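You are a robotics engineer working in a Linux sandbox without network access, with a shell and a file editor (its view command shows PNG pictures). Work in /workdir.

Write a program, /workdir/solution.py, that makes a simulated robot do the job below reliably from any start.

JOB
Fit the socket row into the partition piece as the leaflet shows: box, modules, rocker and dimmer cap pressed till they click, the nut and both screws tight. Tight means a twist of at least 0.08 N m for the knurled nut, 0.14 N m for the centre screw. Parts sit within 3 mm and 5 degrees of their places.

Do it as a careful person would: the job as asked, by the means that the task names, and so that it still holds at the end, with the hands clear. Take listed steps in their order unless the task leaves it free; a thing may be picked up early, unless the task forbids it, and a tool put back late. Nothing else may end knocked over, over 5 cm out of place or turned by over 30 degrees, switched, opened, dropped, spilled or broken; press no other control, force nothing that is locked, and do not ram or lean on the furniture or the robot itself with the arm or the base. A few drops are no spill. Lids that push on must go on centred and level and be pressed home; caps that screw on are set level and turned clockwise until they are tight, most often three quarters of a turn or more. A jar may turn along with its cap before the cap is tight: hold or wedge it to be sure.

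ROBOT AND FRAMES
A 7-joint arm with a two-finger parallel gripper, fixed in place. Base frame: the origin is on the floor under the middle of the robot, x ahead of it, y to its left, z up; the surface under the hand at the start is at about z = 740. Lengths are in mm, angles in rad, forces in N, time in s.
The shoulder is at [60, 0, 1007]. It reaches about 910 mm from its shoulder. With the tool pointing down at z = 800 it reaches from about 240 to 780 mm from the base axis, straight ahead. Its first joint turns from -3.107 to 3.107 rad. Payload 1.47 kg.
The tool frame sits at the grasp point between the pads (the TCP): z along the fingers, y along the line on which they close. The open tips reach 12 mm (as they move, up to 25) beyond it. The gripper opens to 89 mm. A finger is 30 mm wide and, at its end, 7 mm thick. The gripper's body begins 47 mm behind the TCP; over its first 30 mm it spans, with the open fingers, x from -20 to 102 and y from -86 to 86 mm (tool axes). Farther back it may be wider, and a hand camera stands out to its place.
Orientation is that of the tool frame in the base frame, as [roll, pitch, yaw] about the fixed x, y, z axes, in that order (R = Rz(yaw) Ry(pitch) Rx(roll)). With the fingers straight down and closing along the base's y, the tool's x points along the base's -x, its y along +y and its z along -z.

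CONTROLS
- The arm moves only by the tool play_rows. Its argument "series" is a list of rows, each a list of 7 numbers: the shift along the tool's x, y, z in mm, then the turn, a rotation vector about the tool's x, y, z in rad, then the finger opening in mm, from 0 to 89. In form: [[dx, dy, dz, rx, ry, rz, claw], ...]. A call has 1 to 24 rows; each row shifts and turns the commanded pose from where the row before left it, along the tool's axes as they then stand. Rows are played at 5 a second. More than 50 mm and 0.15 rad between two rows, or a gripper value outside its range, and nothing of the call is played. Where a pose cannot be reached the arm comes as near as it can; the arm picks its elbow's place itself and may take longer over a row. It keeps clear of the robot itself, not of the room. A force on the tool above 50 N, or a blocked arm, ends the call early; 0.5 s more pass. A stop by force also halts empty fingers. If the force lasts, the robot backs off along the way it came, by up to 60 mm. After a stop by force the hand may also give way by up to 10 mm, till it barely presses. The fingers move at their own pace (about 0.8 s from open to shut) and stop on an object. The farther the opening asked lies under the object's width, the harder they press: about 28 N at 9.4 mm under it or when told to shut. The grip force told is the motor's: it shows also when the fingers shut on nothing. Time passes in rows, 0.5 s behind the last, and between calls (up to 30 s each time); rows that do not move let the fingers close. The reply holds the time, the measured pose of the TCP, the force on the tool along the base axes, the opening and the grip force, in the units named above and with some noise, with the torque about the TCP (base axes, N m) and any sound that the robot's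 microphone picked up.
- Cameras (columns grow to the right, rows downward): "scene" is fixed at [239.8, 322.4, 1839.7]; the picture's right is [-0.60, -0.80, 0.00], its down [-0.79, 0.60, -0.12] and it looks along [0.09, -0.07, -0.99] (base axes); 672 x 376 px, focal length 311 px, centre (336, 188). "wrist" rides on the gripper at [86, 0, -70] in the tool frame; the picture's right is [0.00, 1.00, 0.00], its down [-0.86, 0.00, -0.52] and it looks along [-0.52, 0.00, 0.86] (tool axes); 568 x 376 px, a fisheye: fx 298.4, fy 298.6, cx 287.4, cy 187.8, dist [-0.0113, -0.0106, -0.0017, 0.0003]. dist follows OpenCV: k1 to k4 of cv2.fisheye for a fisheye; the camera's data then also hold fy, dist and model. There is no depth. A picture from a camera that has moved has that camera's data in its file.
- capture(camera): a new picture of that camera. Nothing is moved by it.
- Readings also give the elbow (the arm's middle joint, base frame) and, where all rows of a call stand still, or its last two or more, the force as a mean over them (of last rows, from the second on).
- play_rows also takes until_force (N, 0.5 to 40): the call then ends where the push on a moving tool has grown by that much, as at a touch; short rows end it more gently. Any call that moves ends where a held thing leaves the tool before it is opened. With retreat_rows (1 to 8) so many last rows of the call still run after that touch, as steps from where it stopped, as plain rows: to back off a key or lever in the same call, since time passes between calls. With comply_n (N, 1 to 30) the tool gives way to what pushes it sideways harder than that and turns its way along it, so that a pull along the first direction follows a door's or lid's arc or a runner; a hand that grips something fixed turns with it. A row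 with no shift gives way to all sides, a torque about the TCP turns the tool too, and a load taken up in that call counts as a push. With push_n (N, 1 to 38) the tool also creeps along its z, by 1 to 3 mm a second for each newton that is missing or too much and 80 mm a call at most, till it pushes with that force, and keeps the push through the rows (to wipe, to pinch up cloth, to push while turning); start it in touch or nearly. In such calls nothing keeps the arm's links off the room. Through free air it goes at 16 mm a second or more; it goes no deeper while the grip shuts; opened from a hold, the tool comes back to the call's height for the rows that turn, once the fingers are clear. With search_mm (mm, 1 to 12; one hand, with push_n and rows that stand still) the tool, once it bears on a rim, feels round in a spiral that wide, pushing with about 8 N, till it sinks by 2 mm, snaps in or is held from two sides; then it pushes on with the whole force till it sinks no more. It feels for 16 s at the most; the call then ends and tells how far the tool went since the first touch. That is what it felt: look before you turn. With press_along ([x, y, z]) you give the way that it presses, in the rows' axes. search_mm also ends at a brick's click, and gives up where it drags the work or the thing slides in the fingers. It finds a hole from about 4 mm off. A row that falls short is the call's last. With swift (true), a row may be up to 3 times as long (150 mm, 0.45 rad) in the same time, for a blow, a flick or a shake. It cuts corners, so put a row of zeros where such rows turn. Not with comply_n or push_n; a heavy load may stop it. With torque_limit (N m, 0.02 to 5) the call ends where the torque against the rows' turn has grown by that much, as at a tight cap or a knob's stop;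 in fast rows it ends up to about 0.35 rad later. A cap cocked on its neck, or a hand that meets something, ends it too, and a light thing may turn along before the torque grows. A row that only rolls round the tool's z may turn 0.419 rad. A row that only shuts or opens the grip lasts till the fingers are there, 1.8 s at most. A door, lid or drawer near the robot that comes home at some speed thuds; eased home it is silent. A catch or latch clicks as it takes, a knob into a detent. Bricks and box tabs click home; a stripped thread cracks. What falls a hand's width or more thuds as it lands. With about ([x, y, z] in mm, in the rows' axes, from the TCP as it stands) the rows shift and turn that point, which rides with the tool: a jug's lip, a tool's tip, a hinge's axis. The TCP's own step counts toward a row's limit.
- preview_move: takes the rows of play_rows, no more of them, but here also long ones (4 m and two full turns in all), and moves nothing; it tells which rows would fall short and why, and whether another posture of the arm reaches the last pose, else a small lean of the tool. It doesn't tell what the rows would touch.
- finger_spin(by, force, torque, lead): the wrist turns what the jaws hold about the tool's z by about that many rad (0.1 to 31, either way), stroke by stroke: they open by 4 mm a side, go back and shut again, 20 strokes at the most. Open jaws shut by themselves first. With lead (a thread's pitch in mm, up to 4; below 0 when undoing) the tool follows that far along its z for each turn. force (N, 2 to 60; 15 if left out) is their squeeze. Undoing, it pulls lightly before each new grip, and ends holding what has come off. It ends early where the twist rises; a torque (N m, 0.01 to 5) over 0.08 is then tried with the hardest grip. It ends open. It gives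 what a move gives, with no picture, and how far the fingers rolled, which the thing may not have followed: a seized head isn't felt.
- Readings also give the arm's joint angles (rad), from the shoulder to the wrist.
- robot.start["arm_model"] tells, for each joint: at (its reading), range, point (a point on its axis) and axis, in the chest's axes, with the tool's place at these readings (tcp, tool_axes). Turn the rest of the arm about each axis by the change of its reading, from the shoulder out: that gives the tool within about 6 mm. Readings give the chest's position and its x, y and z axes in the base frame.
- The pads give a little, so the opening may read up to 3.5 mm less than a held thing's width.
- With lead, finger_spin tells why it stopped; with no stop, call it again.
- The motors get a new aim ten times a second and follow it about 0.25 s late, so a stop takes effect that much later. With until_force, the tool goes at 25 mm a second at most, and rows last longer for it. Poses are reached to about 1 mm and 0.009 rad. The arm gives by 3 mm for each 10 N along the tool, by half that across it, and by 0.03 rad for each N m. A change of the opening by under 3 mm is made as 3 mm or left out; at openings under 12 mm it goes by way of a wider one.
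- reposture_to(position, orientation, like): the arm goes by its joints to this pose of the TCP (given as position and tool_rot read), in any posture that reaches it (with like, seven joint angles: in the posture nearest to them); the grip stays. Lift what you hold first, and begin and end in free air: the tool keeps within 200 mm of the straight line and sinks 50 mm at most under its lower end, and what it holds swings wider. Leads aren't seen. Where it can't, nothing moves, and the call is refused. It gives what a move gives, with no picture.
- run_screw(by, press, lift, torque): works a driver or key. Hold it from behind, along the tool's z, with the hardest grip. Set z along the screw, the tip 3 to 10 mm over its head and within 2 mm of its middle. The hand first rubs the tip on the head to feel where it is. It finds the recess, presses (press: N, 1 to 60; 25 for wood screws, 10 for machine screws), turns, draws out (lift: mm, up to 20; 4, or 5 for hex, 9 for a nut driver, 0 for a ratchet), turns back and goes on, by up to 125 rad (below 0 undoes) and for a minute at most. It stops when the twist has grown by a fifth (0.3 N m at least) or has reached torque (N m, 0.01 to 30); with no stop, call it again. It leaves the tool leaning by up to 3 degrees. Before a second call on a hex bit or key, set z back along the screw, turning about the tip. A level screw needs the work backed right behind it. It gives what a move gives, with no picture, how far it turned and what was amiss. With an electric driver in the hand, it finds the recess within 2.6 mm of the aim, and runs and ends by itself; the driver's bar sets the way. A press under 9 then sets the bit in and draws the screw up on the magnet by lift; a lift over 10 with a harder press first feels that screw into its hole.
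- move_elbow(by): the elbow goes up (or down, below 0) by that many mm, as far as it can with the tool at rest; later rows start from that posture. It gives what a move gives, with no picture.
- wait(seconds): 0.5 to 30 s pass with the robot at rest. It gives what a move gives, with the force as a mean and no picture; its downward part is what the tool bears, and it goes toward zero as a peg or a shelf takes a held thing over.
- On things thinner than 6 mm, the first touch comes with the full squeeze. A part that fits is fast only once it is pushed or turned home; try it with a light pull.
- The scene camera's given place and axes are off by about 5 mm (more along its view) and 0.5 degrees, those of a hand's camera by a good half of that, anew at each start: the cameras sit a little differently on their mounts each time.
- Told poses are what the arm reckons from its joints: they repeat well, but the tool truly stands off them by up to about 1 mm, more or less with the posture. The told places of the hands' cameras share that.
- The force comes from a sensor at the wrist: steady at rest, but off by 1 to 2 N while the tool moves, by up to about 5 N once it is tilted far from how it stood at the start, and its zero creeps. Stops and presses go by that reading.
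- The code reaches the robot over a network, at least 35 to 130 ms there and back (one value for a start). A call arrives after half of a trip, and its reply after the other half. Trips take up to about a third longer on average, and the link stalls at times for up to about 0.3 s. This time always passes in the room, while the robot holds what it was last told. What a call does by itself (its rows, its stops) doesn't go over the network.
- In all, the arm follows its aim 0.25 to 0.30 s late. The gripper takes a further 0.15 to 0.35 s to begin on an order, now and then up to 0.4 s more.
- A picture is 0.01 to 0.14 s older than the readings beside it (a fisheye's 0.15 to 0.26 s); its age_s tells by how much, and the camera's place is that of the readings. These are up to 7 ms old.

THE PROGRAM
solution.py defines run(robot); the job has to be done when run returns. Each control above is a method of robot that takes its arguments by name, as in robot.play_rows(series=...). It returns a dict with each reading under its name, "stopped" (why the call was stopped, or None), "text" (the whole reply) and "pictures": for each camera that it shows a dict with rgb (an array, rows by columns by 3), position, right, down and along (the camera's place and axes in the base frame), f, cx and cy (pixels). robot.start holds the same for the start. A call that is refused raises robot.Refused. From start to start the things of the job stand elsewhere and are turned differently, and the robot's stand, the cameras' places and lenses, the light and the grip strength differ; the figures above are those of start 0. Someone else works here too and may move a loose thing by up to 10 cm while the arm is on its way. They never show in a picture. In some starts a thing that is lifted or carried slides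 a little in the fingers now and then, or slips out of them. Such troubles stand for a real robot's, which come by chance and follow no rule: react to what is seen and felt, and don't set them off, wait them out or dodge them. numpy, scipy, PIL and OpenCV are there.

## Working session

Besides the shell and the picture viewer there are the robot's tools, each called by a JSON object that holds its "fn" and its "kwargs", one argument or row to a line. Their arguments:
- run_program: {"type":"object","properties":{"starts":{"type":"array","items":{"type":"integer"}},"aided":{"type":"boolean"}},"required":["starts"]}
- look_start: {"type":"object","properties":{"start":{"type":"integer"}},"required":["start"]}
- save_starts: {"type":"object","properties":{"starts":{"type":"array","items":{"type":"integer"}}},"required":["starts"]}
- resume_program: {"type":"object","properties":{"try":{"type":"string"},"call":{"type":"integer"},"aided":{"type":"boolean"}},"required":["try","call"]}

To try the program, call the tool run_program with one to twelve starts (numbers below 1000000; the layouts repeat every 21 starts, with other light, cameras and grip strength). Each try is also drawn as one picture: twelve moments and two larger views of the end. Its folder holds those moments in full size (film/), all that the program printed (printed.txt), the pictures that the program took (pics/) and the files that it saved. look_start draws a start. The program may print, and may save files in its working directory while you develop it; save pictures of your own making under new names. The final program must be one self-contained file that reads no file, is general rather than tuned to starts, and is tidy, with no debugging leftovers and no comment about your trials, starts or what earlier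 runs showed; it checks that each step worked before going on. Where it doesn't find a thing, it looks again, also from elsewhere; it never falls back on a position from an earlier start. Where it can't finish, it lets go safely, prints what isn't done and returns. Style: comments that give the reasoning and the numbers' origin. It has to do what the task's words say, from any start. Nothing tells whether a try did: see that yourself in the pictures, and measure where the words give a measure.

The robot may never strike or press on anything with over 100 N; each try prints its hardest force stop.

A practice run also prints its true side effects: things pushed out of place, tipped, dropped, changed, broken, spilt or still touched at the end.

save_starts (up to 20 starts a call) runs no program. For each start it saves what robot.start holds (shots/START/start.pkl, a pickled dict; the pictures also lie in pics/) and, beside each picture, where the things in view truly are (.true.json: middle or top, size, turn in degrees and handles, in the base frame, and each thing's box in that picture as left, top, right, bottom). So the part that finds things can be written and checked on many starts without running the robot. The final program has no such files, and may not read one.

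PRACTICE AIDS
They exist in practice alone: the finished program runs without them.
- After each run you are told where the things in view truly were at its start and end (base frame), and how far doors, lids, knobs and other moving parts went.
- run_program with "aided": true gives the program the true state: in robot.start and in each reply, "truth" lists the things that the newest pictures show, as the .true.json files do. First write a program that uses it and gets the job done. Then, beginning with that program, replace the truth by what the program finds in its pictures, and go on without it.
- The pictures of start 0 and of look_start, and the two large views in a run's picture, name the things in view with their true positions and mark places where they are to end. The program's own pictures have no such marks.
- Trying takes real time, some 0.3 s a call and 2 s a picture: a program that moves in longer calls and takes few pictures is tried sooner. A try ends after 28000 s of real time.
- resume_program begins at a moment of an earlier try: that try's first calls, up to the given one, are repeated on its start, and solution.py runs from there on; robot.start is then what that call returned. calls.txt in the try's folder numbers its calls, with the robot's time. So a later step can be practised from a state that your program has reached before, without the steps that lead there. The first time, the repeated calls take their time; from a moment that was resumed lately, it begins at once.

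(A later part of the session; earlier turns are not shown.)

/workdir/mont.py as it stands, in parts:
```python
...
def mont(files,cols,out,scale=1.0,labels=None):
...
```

{"fn": "run_program", "kwargs": {
  "starts": [79,80,81,82,83,84,85,86,87,88,89,90]
}}

```text
start 79: the program ran to its end; ended at 1381 s after 752 calls; force stops 0; side effects: none; picture: runs/055_start79/film.png
truly, at the start (base frame, mm): four-way frame middle [441.0, 223.0, 746.0], turned 5.0 degrees; socket cover middle [364.0, 337.0, 747.0], turned -93.0 degrees; data cover middle [581.0, 331.0, 747.0], turned -91.0 degrees; dimmer cover middle [750.0, 300.0, 744.0], turned -30.0 degrees; cavity box middle [340.0, -48.0, 765.0], turned -84.0 degrees; power module middle [529.0, -239.0, 759.0], turned -83.0 degrees; data module middle [341.0, -353.0, 759.0], turned 49.0 degrees; switch module middle [493.0, -384.0, 759.0], turned -86.0 degrees; dimmer module middle [345.0, -247.0, 770.0], turned -91.0 degrees; switch rocker middle [612.0, 22.0, 747.0], turned 121.0 degrees; knurled nut middle [653.0, -374.0, 744.0], turned -106.0 degrees; dimmer cap middle [622.0, -244.0, 751.0], turned 13.0 degrees; electric cross screwdriver middle [595.0, 429.0, 899.0], turned 0.0 degrees; cross screwdriver middle [395.0, 419.0, 755.0], turned -11.0 degrees; blank module middle [370.0, 508.0, 779.0], turned -90.0 degrees; tool block middle [595.0, 430.0, 775.0], turned 0.0 degrees
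truly, at the end (base frame, mm): four-way frame middle [495.0, -10.0, 809.0], turned -90.0 degrees; socket cover middle [495.0, 96.0, 817.0], turned -90.0 degrees; data cover middle [495.0, 25.0, 817.0], turned 90.0 degrees; dimmer cover middle [495.0, -117.0, 814.0], turned -90.0 degrees; switch rocker middle [495.0, -46.0, 817.0], turned 90.0 degrees; dimmer cap middle [495.0, -116.0, 831.0], turned 28.0 degrees; centre screw middle [495.0, 96.0, 816.0], turned 75.0 degrees; centre screw middle [495.0, 26.0, 816.0], turned 102.0 degrees; socket row leaflet middle [773.0, -18.0, 873.0], turned -87.0 degrees
truly, parts that move: way bar (green end pushed in: it drives in; red: o slides from -5 (shut) to 5 (open) mm: 5 at the start, 5 to 5 on the way, 5 at the end; electric cross screwdriver shaft turns from 0 (shut) to 360 (open) degrees: -0 at the start, -2996.1 to -0 on the way, -2996 at the end
ALL DONE

start 80: the program ran to its end; ended at 1333 s after 710 calls; force stops 0; side effects: none; picture: runs/055_start80/film.png
truly, at the start (base frame, mm): four-way frame middle [236.0, 515.0, 746.0], turned 44.0 degrees; socket cover middle [52.0, 493.0, 747.0], turned 130.0 degrees; data cover middle [279.0, 695.0, 747.0], turned -60.0 degrees; dimmer cover middle [135.0, 544.0, 744.0], turned -23.0 degrees; cavity box middle [277.0, 243.0, 765.0], turned -43.0 degrees; power module middle [554.0, 113.0, 759.0], turned -36.0 degrees; data module middle [559.0, -42.0, 759.0], turned 7.0 degrees; switch module middle [649.0, 61.0, 759.0], turned -123.0 degrees; dimmer module middle [822.0, 276.0, 770.0], turned -64.0 degrees; switch rocker middle [393.0, 719.0, 747.0], turned -74.0 degrees; knurled nut middle [729.0, 114.0, 744.0], turned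 -137.0 degrees; dimmer cap middle [629.0, 259.0, 751.0], turned -120.0 degrees; centre screw middle [441.0, 119.0, 744.0], turned 8.0 degrees
truly, at the end (base frame, mm): four-way frame middle [428.0, 343.0, 809.0], turned -45.0 degrees; socket cover middle [352.0, 418.0, 817.0], turned 135.0 degrees; data cover middle [402.0, 368.0, 817.0], turned 135.0 degrees; dimmer cover middle [503.0, 268.0, 814.0], turned -45.0 degrees; switch rocker middle [453.0, 318.0, 817.0], turned 135.0 degrees; dimmer cap middle [503.0, 268.0, 831.0], turned -105.0 degrees; centre screw middle [353.0, 418.0, 816.0], turned 151.0 degrees; centre screw middle [403.0, 368.0, 816.0], turned 149.0 degrees; socket row leaflet middle [654.0, 530.0, 873.0], turned -40.0 degrees
truly, parts that move: way bar (green end pushed in: it drives in; red: o slides from -5 (shut) to 5 (open) mm: 5 at the start, 5 to 5 on the way, 5 at the end; electric cross screwdriver shaft turns from 0 (shut) to 360 (open) degrees: -0 at the start, -3055.8 to -0 on the way, -3055.7 at the end
ALL DONE

start 81: the program ran to its end; ended at 1155 s after 678 calls; force stops 0; side effects: none; picture: runs/055_start81/film.png
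truly, at the start (base frame, mm): four-way frame middle [527.0, -194.0, 746.0], turned -46.0 degrees; socket cover middle [493.0, -23.0, 747.0], turned 159.0 degrees; data cover middle [658.0, -175.0, 747.0], turned -150.0 degrees; dimmer cover middle [590.0, -117.0, 744.0], turned 21.0 degrees; cavity box middle [235.0, -263.0, 765.0], turned -132.0 degrees; power module middle [101.0, -585.0, 759.0], turned 94.0 degrees; data module middle [307.0, -743.0, 759.0], turned 125.0 degrees; switch module middle [1.0, -513.0, 759.0], turned -72.0 degrees; dimmer module middle [113.0, -450.0, 770.0], turned -141.0 degrees; switch rocker middle [785.0, -262.0, 747.0], turned 136.0 degrees; knurled nut middle [51.0, -643.0, 744.0], turned -37.0 degrees; dimmer cap middle [341.0, -569.0, 751.0], turned -29.0 degrees; electric cross screwdriver middle [724.0, -117.0, 899.0], turned -45.0 degrees; way bar (green end pushed in: it drives in; red: o middle [721.0, -121.0, 848.0], slid to 5.0 (shut -5.0, open 5.0); cross screwdriver middle [601.0, 22.0, 755.0], turned -44.0 degrees; blank module middle [621.0, 98.0, 779.0], turned -135.0 degrees
truly, at the end (base frame, mm): four-way frame middle [343.0, -357.0, 809.0], turned -135.0 degrees; socket cover middle [418.0, -282.0, 817.0], turned -135.0 degrees; data cover middle [368.0, -332.0, 817.0], turned -135.0 degrees; dimmer cover middle [268.0, -432.0, 815.0], turned -45.0 degrees; switch rocker middle [318.0, -382.0, 817.0], turned 45.0 degrees; dimmer cap middle [268.0, -432.0, 831.0], turned -29.0 degrees; centre screw middle [418.0, -282.0, 816.0], turned 60.0 degrees; centre screw middle [368.0, -332.0, 816.0], turned 48.0 degrees; socket row leaflet middle [622.0, -532.0, 873.0], turned -129.0 degrees
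truly, parts that move: way bar (green end pushed in: it drives in; red: o slides from -5 (shut) to 5 (open) mm: 5 at the start, 5 to 5 on the way, 5 at the end; electric cross screwdriver shaft turns from 0 (shut) to 360 (open) degrees: -0 at the start, -2966 to -0 on the way, -2966 at the end
ALL DONE

start 82: the program ran to its end; ended at 1403 s after 786 calls; force stops 0; side effects: none; picture: runs/055_start82/film.png
truly, at the start (base frame, mm): four-way frame middle [318.0, 514.0, 746.0], turned 40.0 degrees; socket cover middle [143.0, 486.0, 747.0], turned -51.0 degrees; data cover middle [236.0, 577.0, 747.0], turned -45.0 degrees; dimmer cover middle [424.0, 732.0, 744.0], turned 59.0 degrees; cavity box middle [428.0, 209.0, 765.0], turned -51.0 degrees; power module middle [822.0, 143.0, 759.0], turned -91.0 degrees; data module middle [674.0, 199.0, 759.0], turned 142.0 degrees; switch module middle [733.0, 54.0, 759.0], turned 42.0 degrees; dimmer module middle [609.0, 68.0, 770.0], turned 41.0 degrees; switch rocker middle [467.0, 655.0, 747.0], turned -24.0 degrees; knurled nut middle [652.0, -53.0, 744.0], turned 130.0 degrees; dimmer cap middle [543.0, 2.0, 751.0], turned -105.0 degrees; blank module middle [44.0, 621.0, 779.0], turned -45.0 degrees; cross screwdriver middle [131.0, 593.0, 755.0], turned 33.0 degrees; power breaker middle [9.0, 656.0, 783.0], turned -45.0 degrees; oven breaker middle [-27.0, 692.0, 783.0], turned -45.0 degrees
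truly, at the end (base frame, mm): four-way frame middle [499.0, 343.0, 809.0], turned -45.0 degrees; socket cover middle [423.0, 418.0, 817.0], turned -46.0 degrees; data cover middle [473.0, 368.0, 817.0], turned -45.0 degrees; dimmer cover middle [574.0, 267.0, 815.0], turned 44.0 degrees; switch rocker middle [524.0, 318.0, 817.0], turned -45.0 degrees; dimmer cap middle [574.0, 268.0, 831.0], turned -75.0 degrees; centre screw middle [423.0, 418.0, 816.0], turned 119.0 degrees; centre screw middle [473.0, 368.0, 816.0], turned 138.0 degrees; socket row leaflet middle [738.0, 489.0, 873.0], turned -37.0 degrees
truly, parts that move: way bar (green end pushed in: it drives in; red: o slides from -5 (shut) to 5 (open) mm: 5 at the start, 5 to 5 on the way, 5 at the end; electric cross screwdriver shaft turns from 0 (shut) to 360 (open) degrees: -0 at the start, -2906.5 to -0 on the way, -2906.5 at the end
TROUBLE a thing slipped out of the fingers
ALL DONE

start 83: the program ran to its end; ended at 4332 s after 2161 calls; force stops 0; side effects: none; picture: runs/055_start83/film.png
truly, at the start (base frame, mm): four-way frame middle [442.0, 125.0, 746.0], turned -3.0 degrees; socket cover middle [337.0, 239.0, 747.0], turned -87.0 degrees; data cover middle [565.0, 226.0, 747.0], turned -94.0 degrees; dimmer cover middle [482.0, 228.0, 744.0], turned -88.0 degrees; cavity box middle [332.0, -88.0, 765.0], turned -98.0 degrees; power module middle [480.0, -340.0, 759.0], turned -99.0 degrees; data module middle [312.0, -478.0, 759.0], turned -119.0 degrees; switch module middle [459.0, -457.0, 759.0], turned -32.0 degrees; dimmer module middle [620.0, -204.0, 770.0], turned 138.0 degrees; switch rocker middle [703.0, 178.0, 747.0], turned 43.0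 degrees; knurled nut middle [329.0, -392.0, 744.0], turned 128.0 degrees; dimmer cap middle [504.0, -19.0, 751.0], turned 30.0 degrees; centre screw middle [577.0, -484.0, 744.0], turned 146.0 degrees; centre screw middle [384.0, -400.0, 744.0], turned -21.0 degrees; electric cross screwdriver middle [595.0, 329.0, 899.0], turned 0.0 degrees; way bar (green end pushed in: it drives in; red: o middle [595.0, 324.0, 848.0], slid to 5.0 (shut -5.0, open 5.0)
truly, at the end (base frame, mm): four-way frame middle [495.0, -110.0, 809.0], turned -90.0 degrees; socket cover middle [495.0, -4.0, 817.0], turned -89.0 degrees; data cover middle [495.0, -75.0, 817.0], turned -89.0 degrees; dimmer cover middle [482.0, 228.0, 744.0], turned -88.0 degrees; cavity box middle [495.0, -110.0, 783.0], turned -90.0 degrees; switch module middle [495.0, -146.0, 797.0], turned -90.0 degrees; dimmer module middle [495.0, -217.0, 808.0], turned 90.0 degrees; switch rocker middle [465.0, 129.0, 747.0], turned 1.0 degrees; knurled nut middle [329.0, -392.0, 744.0], turned 128.0 degrees; dimmer cap middle [366.0, -291.0, 751.0], turned 75.0 degrees; centre screw middle [495.0, -3.0, 816.0], turned 88.0 degrees; cross screwdriver middle [396.0, 330.0, 755.0], turned -8.0 degrees; electric cross screwdriver middle [597.0, 331.0, 899.0], turned 0.0 degrees; tool block middle [594.0, 329.0, 775.0], turned 0.0 degrees; blank module middle [370.0, 408.0, 779.0], turned -90.0 degrees; coffee machine breaker middle [490.0, 453.0, 783.0], turned -90.0 degrees
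truly, parts that move: way bar (green end pushed in: it drives in; red: o slides from -5 (shut) to 5 (open) mm: 5 at the start, 5 to 5 on the way, 5 at the end; electric cross screwdriver shaft turns from 0 (shut) to 360 (open) degrees: -0 at the start, -2982.6 to -0 on the way, -2982.6 at the end
TROUBLE the rocker does not go into its place
TROUBLE the rocker has shifted in the fingers
TROUBLE the rocker does not click
TROUBLE the rocker does not go into its place
FAILED the rocker the rocker does not go into its place

start 84: the program ran to its end; ended at 1233 s after 697 calls; force stops 0; side effects: none; picture: runs/055_start84/film.png
truly, at the start (base frame, mm): four-way frame middle [301.0, 491.0, 746.0], turned 45.0 degrees; socket cover middle [133.0, 484.0, 747.0], turned -127.0 degrees; data cover middle [477.0, 686.0, 747.0], turned 157.0 degrees; dimmer cover middle [196.0, 547.0, 744.0], turned 127.0 degrees; cavity box middle [406.0, 239.0, 765.0], turned -42.0 degrees; power module middle [619.0, 126.0, 759.0], turned 34.0 degrees; data module middle [634.0, -10.0, 759.0], turned -53.0 degrees; switch module middle [703.0, 211.0, 759.0], turned -46.0 degrees; dimmer module middle [549.0, 42.0, 770.0], turned 34.0 degrees; switch rocker middle [260.0, 603.0, 747.0], turned -18.0 degrees; knurled nut middle [857.0, 166.0, 744.0], turned 60.0 degrees; dimmer cap middle [678.0, 303.0, 751.0], turned 79.0 degrees
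truly, at the end (base frame, mm): four-way frame middle [498.0, 343.0, 809.0], turned -45.0 degrees; socket cover middle [423.0, 418.0, 817.0], turned -45.0 degrees; data cover middle [473.0, 368.0, 817.0], turned 135.0 degrees; dimmer cover middle [574.0, 267.0, 815.0], turned 46.0 degrees; switch rocker middle [524.0, 318.0, 817.0], turned -45.0 degrees; dimmer cap middle [574.0, 268.0, 831.0], turned 80.0 degrees; centre screw middle [473.0, 368.0, 816.0], turned 149.0 degrees; centre screw middle [423.0, 418.0, 816.0], turned 151.0 degrees; socket row leaflet middle [722.0, 534.0, 873.0], turned -61.0 degrees
truly, parts that move: way bar (green end pushed in: it drives in; red: o slides from -5 (shut) to 5 (open) mm: 5 at the start, 5 to 5 on the way, 5 at the end; electric cross screwdriver shaft turns from 0 (shut) to 360 (open) degrees: -0 at the start, -3055.3 to -0 on the way, -3055.3 at the end
ALL DONE

start 85: the program ran to its end; ended at 1322 s after 748 calls; force stops 0; side effects: none; picture: runs/055_start85/film.png
truly, at the start (base frame, mm): four-way frame middle [434.0, 228.0, 746.0], turned -9.0 degrees; socket cover middle [342.0, 369.0, 747.0], turned -72.0 degrees; data cover middle [620.0, 341.0, 747.0], turned -100.0 degrees; dimmer cover middle [489.0, 343.0, 744.0], turned -99.0 degrees; cavity box middle [341.0, -58.0, 765.0], turned -87.0 degrees; power module middle [457.0, -218.0, 759.0], turned -164.0 degrees; data module middle [349.0, -361.0, 759.0], turned -89.0 degrees; switch module middle [454.0, -336.0, 759.0], turned 72.0 degrees; dimmer module middle [335.0, -261.0, 770.0], turned -95.0 degrees; switch rocker middle [622.0, 113.0, 747.0], turned -2.0 degrees; knurled nut middle [638.0, -395.0, 744.0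], turned 67.0 degrees; dimmer cap middle [503.0, -30.0, 751.0], turned -130.0 degrees; centre screw middle [289.0, -322.0, 744.0], turned 101.0 degrees; centre screw middle [575.0, -358.0, 744.0], turned 142.0 degrees; electric cross screwdriver middle [595.0, 429.0, 899.0], turned 0.0 degrees; way bar (green end pushed in: it drives in; red: o middle [595.0, 424.0, 848.0], slid to 5.0 (shut -5.0, open 5.0)
truly, at the end (base frame, mm): four-way frame middle [495.0, -10.0, 809.0], turned -90.0 degrees; socket cover middle [495.0, 96.0, 817.0], turned -90.0 degrees; data cover middle [495.0, 25.0, 817.0], turned -90.0 degrees; dimmer cover middle [495.0, -117.0, 814.0], turned 179.0 degrees; switch rocker middle [495.0, -45.0, 817.0], turned -90.0 degrees; dimmer cap middle [495.0, -117.0, 831.0], turned -174.0 degrees; centre screw middle [495.0, 97.0, 816.0], turned 90.0 degrees; centre screw middle [495.0, 25.0, 816.0], turned 92.0 degrees; socket row leaflet middle [805.0, 26.0, 873.0], turned -81.0 degrees
truly, parts that move: way bar (green end pushed in: it drives in; red: o slides from -5 (shut) to 5 (open) mm: 5 at the start, 5 to 5 on the way, 5 at the end; electric cross screwdriver shaft turns from 0 (shut) to 360 (open) degrees: -0 at the start, -2891.1 to -0 on the way, -2891.1 at the end
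TROUBLE a thing slipped out of the fingers
ALL DONE

start 86: the program ran to its end; ended at 1147 s after 658 calls; force stops 0; side effects: none; picture: runs/055_start86/film.png
truly, at the start (base frame, mm): four-way frame middle [436.0, 235.0, 746.0], turned -180.0 degrees; socket cover middle [333.0, 343.0, 747.0], turned -66.0 degrees; data cover middle [643.0, 148.0, 747.0], turned 88.0 degrees; dimmer cover middle [666.0, 344.0, 744.0], turned -163.0 degrees; cavity box middle [343.0, -4.0, 765.0], turned -93.0 degrees; power module middle [436.0, -262.0, 759.0], turned 101.0 degrees; data module middle [310.0, -375.0, 759.0], turned 141.0 degrees; switch module middle [431.0, -376.0, 759.0], turned 138.0 degrees; dimmer module middle [329.0, -223.0, 770.0], turned -96.0 degrees; switch rocker middle [634.0, 7.0, 747.0], turned 18.0 degrees; knurled nut middle [500.0, -111.0, 744.0], turned 120.0 degrees; dimmer cap middle [627.0, -292.0, 751.0], turned -60.0 degrees; centre screw middle [310.0, -289.0, 744.0], turned 125.0 degrees; electric cross screwdriver middle [595.0, 429.0, 899.0], turned 0.0 degrees; way bar (green end pushed in: it drives in; red: o middle [595.0, 424.0, 848.0], slid to 5.0 (shut -5.0, open 5.0); cross screwdriver middle [414.0, 430.0, 755.0], turned -3.0 degrees
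truly, at the end (base frame, mm): four-way frame middle [495.0, -10.0, 809.0], turned 90.0 degrees; socket cover middle [495.0, 96.0, 817.0], turned -90.0 degrees; data cover middle [495.0, 25.0, 817.0], turned 90.0 degrees; dimmer cover middle [495.0, -117.0, 814.0], turned 0.0 degrees; switch rocker middle [495.0, -46.0, 817.0], turned -90.0 degrees; dimmer cap middle [495.0, -116.0, 831.0], turned -90.0 degrees; centre screw middle [495.0, 26.0, 816.0], turned 90.0 degrees; centre screw middle [495.0, 97.0, 816.0], turned 88.0 degrees; socket row leaflet middle [821.0, -55.0, 873.0], turned -97.0 degrees
truly, parts that move: way bar (green end pushed in: it drives in; red: o slides from -5 (shut) to 5 (open) mm: 5 at the start, 5 to 5 on the way, 5 at the end; electric cross screwdriver shaft turns from 0 (shut) to 360 (open) degrees: -0 at the start, -2893.3 to -0 on the way, -2893.3 at the end
ALL DONE

start 87: the program ran to its end; ended at 1275 s after 736 calls; force stops 0; side effects: none; picture: runs/055_start87/film.png
truly, at the start (base frame, mm): four-way frame middle [200.0, 524.0, 746.0], turned 46.0 degrees; socket cover middle [49.0, 515.0, 747.0], turned -87.0 degrees; data cover middle [219.0, 692.0, 747.0], turned -17.0 degrees; dimmer cover middle [92.0, 591.0, 744.0], turned -48.0 degrees; cavity box middle [264.0, 283.0, 765.0], turned -48.0 degrees; power module middle [425.0, 153.0, 759.0], turned -143.0 degrees; data module middle [533.0, 12.0, 759.0], turned -39.0 degrees; switch module middle [578.0, 115.0, 759.0], turned -51.0 degrees; dimmer module middle [789.0, 312.0, 770.0], turned 7.0 degrees; switch rocker middle [334.0, 707.0, 747.0], turned -107.0 degrees; dimmer cap middle [368.0, 399.0, 751.0], turned 118.0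 degrees; blank module middle [-62.0, 656.0, 779.0], turned -45.0 degrees; cross screwdriver middle [11.0, 615.0, 755.0], turned 41.0 degrees; power breaker middle [-97.0, 692.0, 783.0], turned -45.0 degrees; electric cross screwdriver middle [153.0, 759.0, 899.0], turned 45.0 degrees; cover screw middle [5.0, 719.0, 755.0], turned -45.0 degrees
truly, at the end (base frame, mm): four-way frame middle [392.0, 379.0, 809.0], turned 135.0 degrees; socket cover middle [317.0, 454.0, 817.0], turned -45.0 degrees; data cover middle [367.0, 404.0, 817.0], turned 135.0 degrees; dimmer cover middle [468.0, 303.0, 814.0], turned -135.0 degrees; switch rocker middle [418.0, 353.0, 817.0], turned 135.0 degrees; dimmer cap middle [468.0, 303.0, 831.0], turned -92.0 degrees; centre screw middle [317.0, 454.0, 816.0], turned 135.0 degrees; centre screw middle [367.0, 403.0, 816.0], turned 155.0 degrees; socket row leaflet middle [627.0, 589.0, 873.0], turned -40.0 degrees
truly, parts that move: way bar (green end pushed in: it drives in; red: o slides from -5 (shut) to 5 (open) mm: 5 at the start, 5 to 5 on the way, 5 at the end; electric cross screwdriver shaft turns from 0 (shut) to 360 (open) degrees: -0 at the start, -2980 to -0 on the way, -2979.9 at the end
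ALL DONE

start 88: the program ran to its end; ended at 1844 s after 966 calls; force stops 0; side effects: none; picture: runs/055_start88/film.png
truly, at the start (base frame, mm): four-way frame middle [308.0, 486.0, 746.0], turned 44.0 degrees; socket cover middle [142.0, 497.0, 747.0], turned 0.0 degrees; data cover middle [508.0, 531.0, 747.0], turned 173.0 degrees; dimmer cover middle [280.0, 607.0, 744.0], turned -60.0 degrees; cavity box middle [400.0, 235.0, 765.0], turned 141.0 degrees; power module middle [662.0, 154.0, 759.0], turned -79.0 degrees; data module middle [792.0, 130.0, 759.0], turned 145.0 degrees; switch module middle [624.0, -32.0, 759.0], turned 37.0 degrees; dimmer module middle [546.0, 69.0, 770.0], turned 65.0 degrees; switch rocker middle [456.0, 700.0, 747.0], turned 64.0 degrees; knurled nut middle [658.0, 32.0, 744.0], turned -41.0 degrees; dimmer cap middle [455.0, 364.0, 751.0], turned -33.0 degrees
truly, at the end (base frame, mm): four-way frame middle [498.0, 343.0, 809.0], turned -45.0 degrees; socket cover middle [423.0, 419.0, 817.0], turned -45.0 degrees; data cover middle [473.0, 368.0, 817.0], turned 135.0 degrees; dimmer cover middle [573.0, 267.0, 814.0], turned -135.0 degrees; switch rocker middle [524.0, 318.0, 817.0], turned -45.0 degrees; dimmer cap middle [574.0, 268.0, 831.0], turned 143.0 degrees; centre screw middle [423.0, 418.0, 816.0], turned 126.0 degrees; centre screw middle [473.0, 368.0, 816.0], turned 153.0 degrees; socket row leaflet middle [775.0, 517.0, 873.0], turned -38.0 degrees
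truly, parts that move: way bar (green end pushed in: it drives in; red: o slides from -5 (shut) to 5 (open) mm: 5 at the start, 5 to 5 on the way, 5 at the end; electric cross screwdriver shaft turns from 0 (shut) to 360 (open) degrees: -0 at the start, -2990.3 to -0 on the way, -2990.3 at the end
TROUBLE a thing slipped out of the fingers
TROUBLE the dimmer module is not seen in its place
ALL DONE

start 89: the program ran to its end; ended at 1587 s after 843 calls; force stops 0; side effects: none; picture: runs/055_start89/film.png
truly, at the start (base frame, mm): four-way frame middle [204.0, 476.0, 746.0], turned 41.0 degrees; socket cover middle [106.0, 532.0, 747.0], turned 65.0 degrees; data cover middle [228.0, 644.0, 747.0], turned -61.0 degrees; dimmer cover middle [383.0, 655.0, 744.0], turned 115.0 degrees; cavity box middle [292.0, 267.0, 765.0], turned -46.0 degrees; power module middle [659.0, 252.0, 759.0], turned -28.0 degrees; data module middle [560.0, -51.0, 759.0], turned 17.0 degrees; switch module middle [629.0, 86.0, 759.0], turned 88.0 degrees; dimmer module middle [483.0, 105.0, 770.0], turned 5.0 degrees; switch rocker middle [457.0, 722.0, 747.0], turned -65.0 degrees; knurled nut middle [399.0, 362.0, 744.0], turned 124.0 degrees; dimmer cap middle [790.0, 255.0, 751.0], turned -108.0 degrees
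truly, at the end (base frame, mm): four-way frame middle [428.0, 343.0, 809.0], turned -45.0 degrees; socket cover middle [353.0, 418.0, 817.0], turned 134.0 degrees; data cover middle [403.0, 368.0, 817.0], turned 135.0 degrees; dimmer cover middle [503.0, 268.0, 815.0], turned 45.0 degrees; switch rocker middle [453.0, 318.0, 817.0], turned -45.0 degrees; dimmer cap middle [503.0, 268.0, 831.0], turned -64.0 degrees; centre screw middle [403.0, 368.0, 816.0], turned 120.0 degrees; centre screw middle [353.0, 418.0, 816.0], turned 151.0 degrees; socket row leaflet middle [676.0, 522.0, 873.0], turned -47.0 degrees
truly, parts that move: way bar (green end pushed in: it drives in; red: o slides from -5 (shut) to 5 (open) mm: 5 at the start, 5 to 5 on the way, 5 at the end; electric cross screwdriver shaft turns from 0 (shut) to 360 (open) degrees: -0 at the start, -2965.1 to -0 on the way, -2965.1 at the end
TROUBLE a thing slipped out of the fingers
ALL DONE

start 90: the program ran to its end; ended at 1386 s after 728 calls; force stops 0; side effects: none; picture: runs/055_start90/film.png
truly, at the start (base frame, mm): four-way frame middle [453.0, 260.0, 746.0], turned -2.0 degrees; socket cover middle [327.0, 377.0, 747.0], turned -55.0 degrees; data cover middle [726.0, 338.0, 747.0], turned 28.0 degrees; dimmer cover middle [616.0, 375.0, 744.0], turned 160.0 degrees; cavity box middle [337.0, 44.0, 765.0], turned -93.0 degrees; power module middle [460.0, -221.0, 759.0], turned -176.0 degrees; data module middle [340.0, -322.0, 759.0], turned 179.0 degrees; switch module middle [445.0, -323.0, 759.0], turned -95.0 degrees; dimmer module middle [306.0, -187.0, 770.0], turned -18.0 degrees; switch rocker middle [492.0, 120.0, 747.0], turned -13.0 degrees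; knurled nut middle [383.0, -132.0, 744.0], turned 20.0 degrees; dimmer cap middle [619.0, -23.0, 751.0], turned -52.0 degrees; cross screwdriver middle [400.0, 484.0, 755.0], turned -1.0 degrees; blank module middle [370.0, 558.0, 779.0], turned -90.0 degrees; electric cross screwdriver middle [595.0, 479.0, 899.0], turned 0.0 degrees; way bar (green end pushed in: it drives in; red: o middle [595.0, 474.0, 848.0], slid to 5.0 (shut -5.0, open 5.0)
truly, at the end (base frame, mm): four-way frame middle [495.0, 40.0, 809.0], turned 90.0 degrees; socket cover middle [495.0, 146.0, 817.0], turned -90.0 degrees; data cover middle [495.0, 76.0, 817.0], turned 90.0 degrees; dimmer cover middle [495.0, -66.0, 815.0], turned 90.0 degrees; switch rocker middle [495.0, 5.0, 817.0], turned 90.0 degrees; dimmer cap middle [495.0, -66.0, 831.0], turned -71.0 degrees; centre screw middle [495.0, 146.0, 816.0], turned 75.0 degrees; centre screw middle [495.0, 75.0, 816.0], turned 92.0 degrees; socket row leaflet middle [822.0, 21.0, 873.0], turned -94.0 degrees
truly, parts that move: way bar (green end pushed in: it drives in; red: o slides from -5 (shut) to 5 (open) mm: 5 at the start, 5 to 5 on the way, 5 at the end; electric cross screwdriver shaft turns from 0 (shut) to 360 (open) degrees: -0 at the start, -2935.3 to -0 on the way, -2935.3 at the end
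ALL DONE
```

```bash
cd /workdir; grep -a -n -E "^(TROUBLE|== saved|grip|landed|seated|set down|in hand|touched|dropped|rocker off|at rocker|   squared|bad|rake|driven|drawn)" runs/055_start83/trace.txt | sed -n '/tightening/,$p' | cut -c1-170 | head -90
```

```text
969:== saved tightening the screws at call 600
970:grip rocker heading 0.0 lean 0.027959624867772245 opening 71.0 tool [ 0.    0.   22.67] 55.0 True cost 0.0
978:   squared 0.5770115393558317 0.4532266492745591
987:in hand [-0.44  0.2  23.33] [-0.08 -0.08  0.09]
1002:in hand [-0.73  0.22 23.32] [-0.08 -0.09 -0.01]
1006:landed 4.929393294220631 [36.46  0.18 74.87]
1024:in hand [-9.14  0.19 29.89] [-0.1   0.78  0.4 ]
1027:landed 4.697636830143892 [37.59  0.96 74.57]
1049:landed 4.497636830143847 [37.13 -0.2  74.46]
1071:landed 4.497636830143847 [36.64 -0.32 74.39]
1093:landed 4.59763683014387 [37.68  0.98 74.54]
1115:landed 4.697636830143892 [36.19 -0.02 74.64]
1137:landed 4.697636830143892 [37.69  0.2  74.64]
1153:in hand [-0.92  0.28 27.66] [-0.03 -0.24  0.22]
1157:landed 7.083151605756257 [36.37  0.84 77.03]
1179:landed 6.483151605756234 [36.34 -0.61 76.43]
1188:in hand [-0.41  0.27 29.78] [-0.01  0.11  0.28]
1191:landed 5.664875026386767 [36.73  0.86 75.61]
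1201:landed 2.064875026386744 [35.58 -0.25 72.02]
1214:in hand [-8.88  0.18 30.68] [0.01 0.18 0.39]
1215:seated off rocker [-0.7   9.79  1.29]
1222:in hand [-7.82  0.18 30.74] [0.05 0.15 0.4 ]
1226:landed 4.639460524555034 [36.93 -0.18 74.58]
1248:landed 4.639460524555034 [35.91  0.49 74.61]
1270:landed 4.439460524554988 [36.52  0.51 74.36]
1292:landed 4.639460524555034 [36.43 -0.4  74.58]
1314:landed 4.639460524555034 [36.96  0.32 74.57]
1336:landed 4.339460524554966 [36.   -0.38 74.29]
1338:TROUBLE the rocker does not go into its place
1339:== saved trouble792 at call 792
1355:in hand [ 7.59  0.15 31.95] [0.13 1.77 0.07]
1358:set down -1.2672072971056423 roll 0.0 lean 1.7704029680102864
1362:grip rocker heading 180.0 lean 0.0 opening 71.0 tool [-0.   -0.   22.67] 55.0 True cost 0.0
1424:grip rocker heading 0.0 lean 0.021248321155353304 opening 71.0 tool [ 0.    0.   22.67] 55.0 True cost 0.0
1430:   squared 0.60594508826432 0.41300467457310297
1439:in hand [-1.48  0.22 24.03] [-0.01  0.45  0.1 ]
1455:in hand [-1.31  0.23 23.95] [0.01 0.34 0.09]
1459:landed 3.819765354638321 [35.89  0.16 73.76]
1468:in hand [-1.02  0.25 29.25] [-0.09  0.07  0.46]
1471:landed 3.706691164247218 [36.38  0.88 73.64]
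1493:landed 3.4066911642471496 [35.86 -0.32 73.35]
1515:landed 3.306691164247127 [36.41  0.38 73.24]
1537:landed 3.306691164247127 [36.46  0.44 73.25]
1559:landed 3.306691164247127 [35.96 -0.05 73.25]
1581:landed 3.306691164247127 [35.81 -0.29 73.25]
1597:in hand [-10.     0.15  29.27] [0.03 0.56 0.5 ]
1598:TROUBLE the rocker has shifted in the fingers
1599:== saved trouble950 at call 950
1615:in hand [-1.13  0.22 29.33] [0.04 1.03 0.34]
1618:set down -1.4029350160085414 roll 0.0 lean 1.0343087836845968
1622:grip rocker heading 180.0 lean 0.0 opening 71.0 tool [-0.   -0.   22.67] 55.0 True cost 0.0
1628:   squared 0.6672542763638373 0.5107587639801353
1637:in hand [-1.23  0.17 23.76] [  0.69   0.01 179.98]
1653:in hand [-1.01  0.19 23.74] [  0.59   0.03 179.98]
1657:landed 4.322613512388102 [35.72  0.07 74.27]
1666:in hand [-0.75  0.22 29.34] [  -0.72    0.1  -179.74]
1669:landed 4.121197588133327 [36.6   0.22 74.07]
1685:landed 0.6211975881333274 [33.95 -0.49 70.56]
1698:in hand [-9.26  0.14 29.24] [  -3.51    0.27 -179.54]
1714:in hand [ 0.14  0.24 27.38] [   0.26    0.32 -179.69]
1718:landed 6.553118899038736 [36.77  0.6  76.52]
1736:in hand [-7.8   0.06 31.22] [  -2.98    0.78 -179.6 ]
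1739:landed 6.296456625344604 [36.38  0.06 76.24]
1761:landed 5.796456625344604 [36.38  0.37 75.74]
1783:landed 5.496456625344649 [36.31  0.68 75.43]
1805:landed 5.996456625344649 [37.46 -0.03 75.98]
1827:landed 5.796456625344604 [36.12  0.89 75.76]
1849:landed 5.696456625344581 [36.52  0.26 75.66]
1865:in hand [-5.88  0.03 35.08] [  -3.73    0.59 -179.54]
1869:landed 1.9621911661272406 [37.14  0.97 71.87]
1873:in hand [-6.03  0.03 35.11] [  -3.75    0.55 -179.53]
1874:seated off rocker [ 0.63 -0.18  1.9 ]
1888:touched 6.885346361902862
1894:rocker off its place [-2.59 -1.   -0.07] [0.05 0.2  0.02] 0.7222222222222222
1895:TROUBLE the rocker does not click
1896:== saved trouble1100 at call 1100
1898:grip rocker heading -90.00000000000001 lean 0.16844295052853633 opening 65.0 tool [ 0.   -0.   29.27] 55.0 True cost 12.0
1904:   squared 0.48743134214576206 0.3512003171358281
2042:grip rocker heading 90.0 lean 34.746667228447194 opening 71.0 tool [-0.   -5.84 26.  ] 55.0 False cost 24.307188424927197
2150:grip rocker heading 90.0 lean 31.051071884891385 opening 71.0 tool [-0.   -4.79 15.57] 55.0 False cost 28.9275803586977
2282:grip rocker heading -90.00000000000001 lean 36.372786059972746 opening 71.0 tool [ 0.    5.95 26.14] 55.0 False cost 24.460130098230564
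2314:grip rocker heading 180.0 lean 27.596041722403776 opening 71.0 tool [ 4.79 -0.   15.57] 55.0 False cost 28.838997215261656
2358:grip rocker heading -90.00000000000001 lean 29.286903044558773 opening 71.0 tool [-0.   -6.27  6.6 ] 55.0 False cost 33.9323348597296
2456:grip rocker heading 180.0 lean 25.137041793241696 opening 71.0 tool [10.39 -0.   25.76] 55.0 False cost 24.67192609969708
2566:grip rocker heading 89.99999999999999 lean 25.104796085718295 opening 71.0 tool [0.   6.27 6.6 ] 55.0 False cost 33.83227834361555
2714:grip rocker heading -90.00000000000001 lean 34.57615908837362 opening 71.0 tool [ 0.    4.79 15.57] 55.0 False cost 29.02758623175044
2812:grip rocker heading 90.0 lean 4.764544382208269 opening 71.0 tool [-0.    0.   29.27] 55.0 True cost 12.0
2818:   squared 0.6995391886582555 0.5298646583264321
2836:in hand [-0.02 -0.03 29.36] [-0.16 -0.17 90.15]
2851:in hand [ 0.36  0.03 29.03] [-0.38 -0.38 90.23]
```

View /workdir/runs/055_start83/film.png

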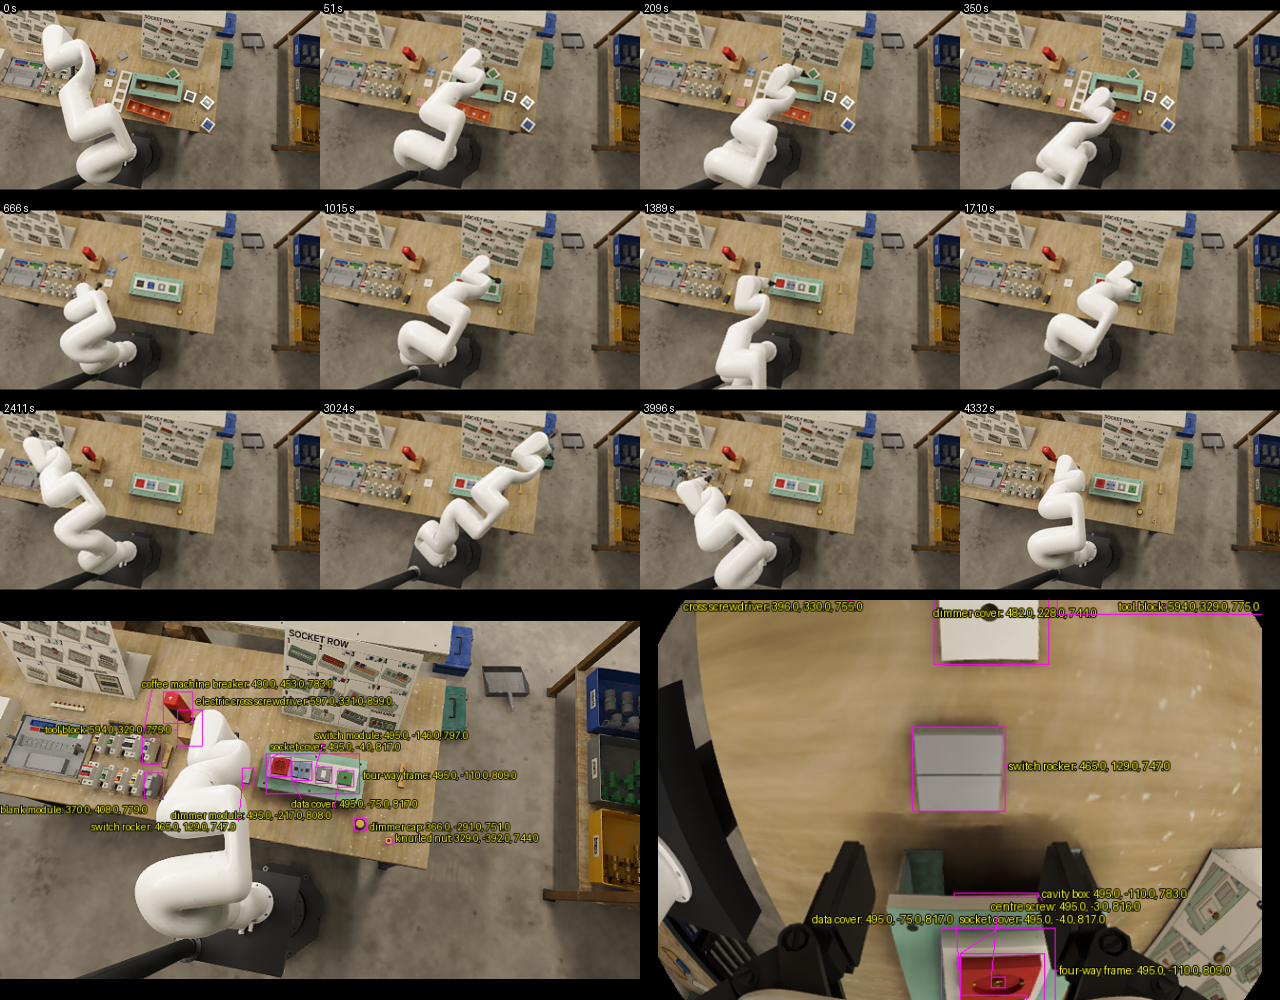

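```bash
cd /workdir && sed -n 970,1030p runs/055_start83/trace.txt | cut -c1-190; cat mont.py | head -30
```

```text
grip rocker heading 0.0 lean 0.027959624867772245 opening 71.0 tool [ 0.    0.   22.67] 55.0 True cost 0.0
  #601 rows3  t 992.1 [593.9, 329.3, 1030.9] F [0.6, -0.4, -1.2] w 88.5 0.1 j3 0.03 
  #602 reposture_to  t 993.1 [593.9, 329.4, 1070.4] F [0.3, 0.0, -1.3] w 88.5 0.1 j3 0.04 
  #603 reposture_to  t 995.8 [703.5, 179.3, 892.2] F [-0.3, -0.1, -0.3] w 88.5 0.0 j3 -0.01 
  #604 reposture_to  t 997.5 [703.6, 179.3, 853.3] F [-0.2, -0.2, -0.2] w 88.5 0.0 j3 -0.00 
  #605 rows1  t 999.1 [703.5, 179.0, 852.0] F [-0.3, 0.1, -0.4] w 88.5 0.1 j3 -0.00 
  #606 capture 107 None
   fit 183 ['rocker'] [703.69 177.45 739.4 ] [-0.02 -0.02 43.56] share 0.93 n 90 str 0.58
   squared 0.5770115393558317 0.4532266492745591
  #607 rows3  t 1001.2 [703.6, 179.0, 852.2] F [-0.3, 0.0, 0.0] w 70.3 0.0 j3 -0.00 
  #608 rows1  t 1002.0 [703.4, 177.1, 837.9] F [-0.2, -0.1, 0.0] w 70.3 0.0 j3 -0.00 
  #609 rows13 {'until_force': 6} t 1005.7 [703.7, 177.4, 762.2] F [-0.1, -0.1, -0.1] w 70.3 0.0 j3 0.00 
  #610 rows3  t 1007.5 [704.1, 177.8, 762.7] F [-0.9, -0.7, 3.0] w 54.9 27.4 j3 0.00 
  #611 rows4  t 1009.0 [703.6, 177.2, 851.9] F [0.1, -0.4, -0.9] w 54.9 27.5 j3 0.01 
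  #612 rows1  t 1009.8 [704.0, 177.4, 852.2] F [-0.3, -0.1, -0.3] w 54.9 27.4 j3 0.01 
  #613 capture 108 rocker
   fit 184 ['rocker'] [703.84 176.99 828.87] [-0.03 -0.05 43.4 ] share 0.95 n 63 str 0.54
in hand [-0.44  0.2  23.33] [-0.08 -0.08  0.09]
  #614 rows20  t 1014.9 [495.7, -146.2, 888.2] F [-0.7, 0.4, -0.7] w 54.9 27.4 j3 -0.51 
  #615 reposture_to  t 1016.3 [495.3, -146.7, 888.4] F [-0.3, 0.1, -0.6] w 54.9 27.6 j3 -0.18 
  #616 rows1  t 1017.2 [495.2, -146.7, 888.2] F [-0.4, 0.0, -0.3] w 54.9 27.5 j3 -0.18 
  #617 capture 109 rocker
   fit 185 ['rocker'] [ 494.97 -146.02  864.87] [ -0.1    0.06 -90.  ] share 0.65 n 63 str 0.51
   fit 186 ['rocker'] [ 494.83 -145.26  868.22] [  1.78   1.94 -89.97] share 0.54 n 61 str 0.39
   fit 187 ['rocker'] [ 494.97 -145.95  864.69] [  0.26   0.42 -90.01] share 0.65 n 63 str 0.51
   fit 188 ['rocker'] [ 495.06 -146.44  861.4 ] [ -0.66  -0.48 -89.97] share 0.35 n 63 str 0.27
   fit 189 ['rocker'] [ 495.38 -147.75  852.87] [  0.15   0.37 -89.99] share 0.53 n 62 str 0.44
   fit 190 ['rocker'] [ 495.51 -147.75  849.67] [ -2.77  -2.58 -90.01] share 0.59 n 63 str 0.46
   fit 191 ['rocker'] [ 495.03 -138.23  864.35] [ -0.24  -0.23 -90.18] share 0.62 n 63 str 0.43
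   fit 192 ['rocker'] [ 494.94 -155.86  865.47] [ -0.16   0.03 -89.95] share 0.65 n 66 str 0.52
   fit 193 ['rocker'] [ 495.05 -129.96  864.24] [  1.4    1.44 -90.27] share 0.57 n 69 str 0.32
   fit 194 ['rocker'] [ 495.02 -161.74  865.05] [ -0.69  -0.69 -89.75] share 0.51 n 70 str 0.35
in hand [-0.73  0.22 23.32] [-0.08 -0.09 -0.01]
   fit 195 ['partition'] [ 495.56 -111.77  740.26] [  0.01   0.02 -90.21] share 0.98 n 87 str 0.68
  #618 rows2 {'until_force': 8} t 1020.0 [495.3, -147.6, 847.7] F [0.0, -0.6, -0.3] w 54.9 27.6 j3 -0.17 
  #619 rows9 {'until_force': 5} t 1022.3 [495.8, -147.5, 838.5] F [-0.4, 0.1, 0.6] w 54.9 27.8 j3 -0.17 stopped in row 8: FORCE
landed 4.929393294220631 [36.46  0.18 74.87]
  #620 rows3  t 1023.9 [495.8, -147.5, 838.4] F [-0.3, -0.1, -0.2] w 63.3 0.1 j3 -0.17 
  #621 rows1  t 1024.8 [495.5, -148.4, 844.6] F [0.1, 0.0, -0.4] w 63.3 0.0 j3 -0.17 
  #622 rows3  t 1026.4 [495.3, -148.4, 844.6] F [-0.2, -0.2, -0.2] w 54.9 27.6 j3 -0.17 
  #623 rows1  t 1027.2 [496.0, -148.1, 849.3] F [-0.3, 0.0, -0.8] w 54.9 27.7 j3 -0.17 
  #624 rows2  t 1028.3 [495.1, -149.2, 849.2] F [-0.3, -0.1, -0.6] w 54.9 27.5 j3 -0.19 
  #625 rows1  t 1029.1 [495.0, -149.2, 849.3] F [-0.2, 0.2, -0.4] w 54.9 27.7 j3 -0.19 
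  #626 capture 110 rocker
   fit 196 ['rocker'] [ 495.77 -147.64  819.73] [  0.11   0.07 -89.95] share 0.77 n 62 str 0.57
   fit 197 ['rocker'] [ 495.59 -147.03  823.79] [  0.78   0.89 -90.02] share 0.60 n 62 str 0.47
   fit 198 ['rocker'] [ 495.81 -147.07  819.2 ] [  0.41   0.31 -89.94] share 0.74 n 62 str 0.56
   fit 199 ['rocker'] [ 495.6  -146.9   818.35] [  2.34   2.36 -89.82] share 0.74 n 61 str 0.55
   fit 200 ['rocker'] [ 494.96 -147.88  814.6 ] [ -0.41  -0.4  -89.84] share 0.34 n 62 str 0.26
   fit 201 ['rocker'] [ 495.36 -148.13  804.29] [ -0.05  -0.16 -89.66] share 0.52 n 90 str 0.32
   fit 202 ['rocker'] [ 494.8  -140.06  819.41] [ -0.62  -0.61 -90.07] share 0.87 n 63 str 0.59
   fit 203 ['rocker'] [ 495.84 -155.82  818.26] [  0.74   0.68 -89.99] share 0.67 n 64 str 0.48
   fit 204 ['rocker'] [ 494.67 -129.6   821.49] [  2.11   2.16 -89.78] share 0.42 n 71 str 0.28
   fit 205 ['rocker'] [ 495.87 -161.44  818.66] [  0.68   0.61 -89.86] share 0.50 n 68 str 0.28
in hand [-9.14  0.19 29.89] [-0.1   0.78  0.4 ]
  #627 rows1 {'until_force': 8} t 1030.7 [495.8, -157.1, 849.1] F [-0.2, 0.1, -0.6] w 54.9 27.7 j3 -0.19 
  #628 rows7 {'until_force': 5} t 1032.4 [496.4, -157.3, 844.7] F [-0.1, -0.2, 0.2] w 54.9 27.7 j3 -0.19 stopped in row 5: FORCE
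landed 4.697636830143892 [37.59  0.96 74.57]
  #629 rows4  t 1033.8 [495.1, -156.3, 846.1] F [-3.3, 0.6, 7.5] w 54.9 28.0 j3 -0.19 
  #630 rows2  t 1034.9 [495.3, -156.5, 846.2] F [-3.6, 1.7, 8.6] w 54.9 27.3 j3 -0.19 
led 1 1 [-1.11 -1.11  1.77] [-3.4  1.6  9.2]
import sys,cv2,numpy as np
def mont(files,cols,out,scale=1.0,labels=None):
    ims=[cv2.imread(f) if isinstance(f,str) else f for f in files]
    ims=[cv2.resize(i,None,fx=scale,fy=scale,interpolation=cv2.INTER_CUBIC if scale>1 else cv2.INTER_AREA) for i in ims]
    h=max(i.shape[0] for i in ims);w=max(i.shape[1] for i in ims)
    rows=(len(ims)+cols-1)//cols
    M=np.zeros((rows*h,cols*w,3),np.uint8)
    for k,i in enumerate(ims):
        M[k//cols*h:k//cols*h+i.shape[0],k%cols*w:k%cols*w+i.shape[1]]=i
        if labels: cv2.putText(M,str(labels[k]),(k%cols*w+4,k//cols*h+16),0,0.55,(0,255,255),2)
    cv2.imwrite(out,M)
if __name__=='__main__':
    mont(sys.argv[4:],int(sys.argv[2]),sys.argv[1],float(sys.argv[3]),[f.split('/')[-1][:3] for f in sys.argv[4:]])
```

```bash
cd /workdir && python3 - <<'EOF'
import cv2,glob,numpy as np
from mont import mont
fs=[glob.glob('runs/055_start83/fit%03d_*'%i)[0] for i in (184,185,196,202)]
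ims=[cv2.imread(f)[250:700,330:830] for f in fs]
mont(ims,2,'v/a.png',1.3,[184,185,196,202])
EOF
```

```text
(no output)
```

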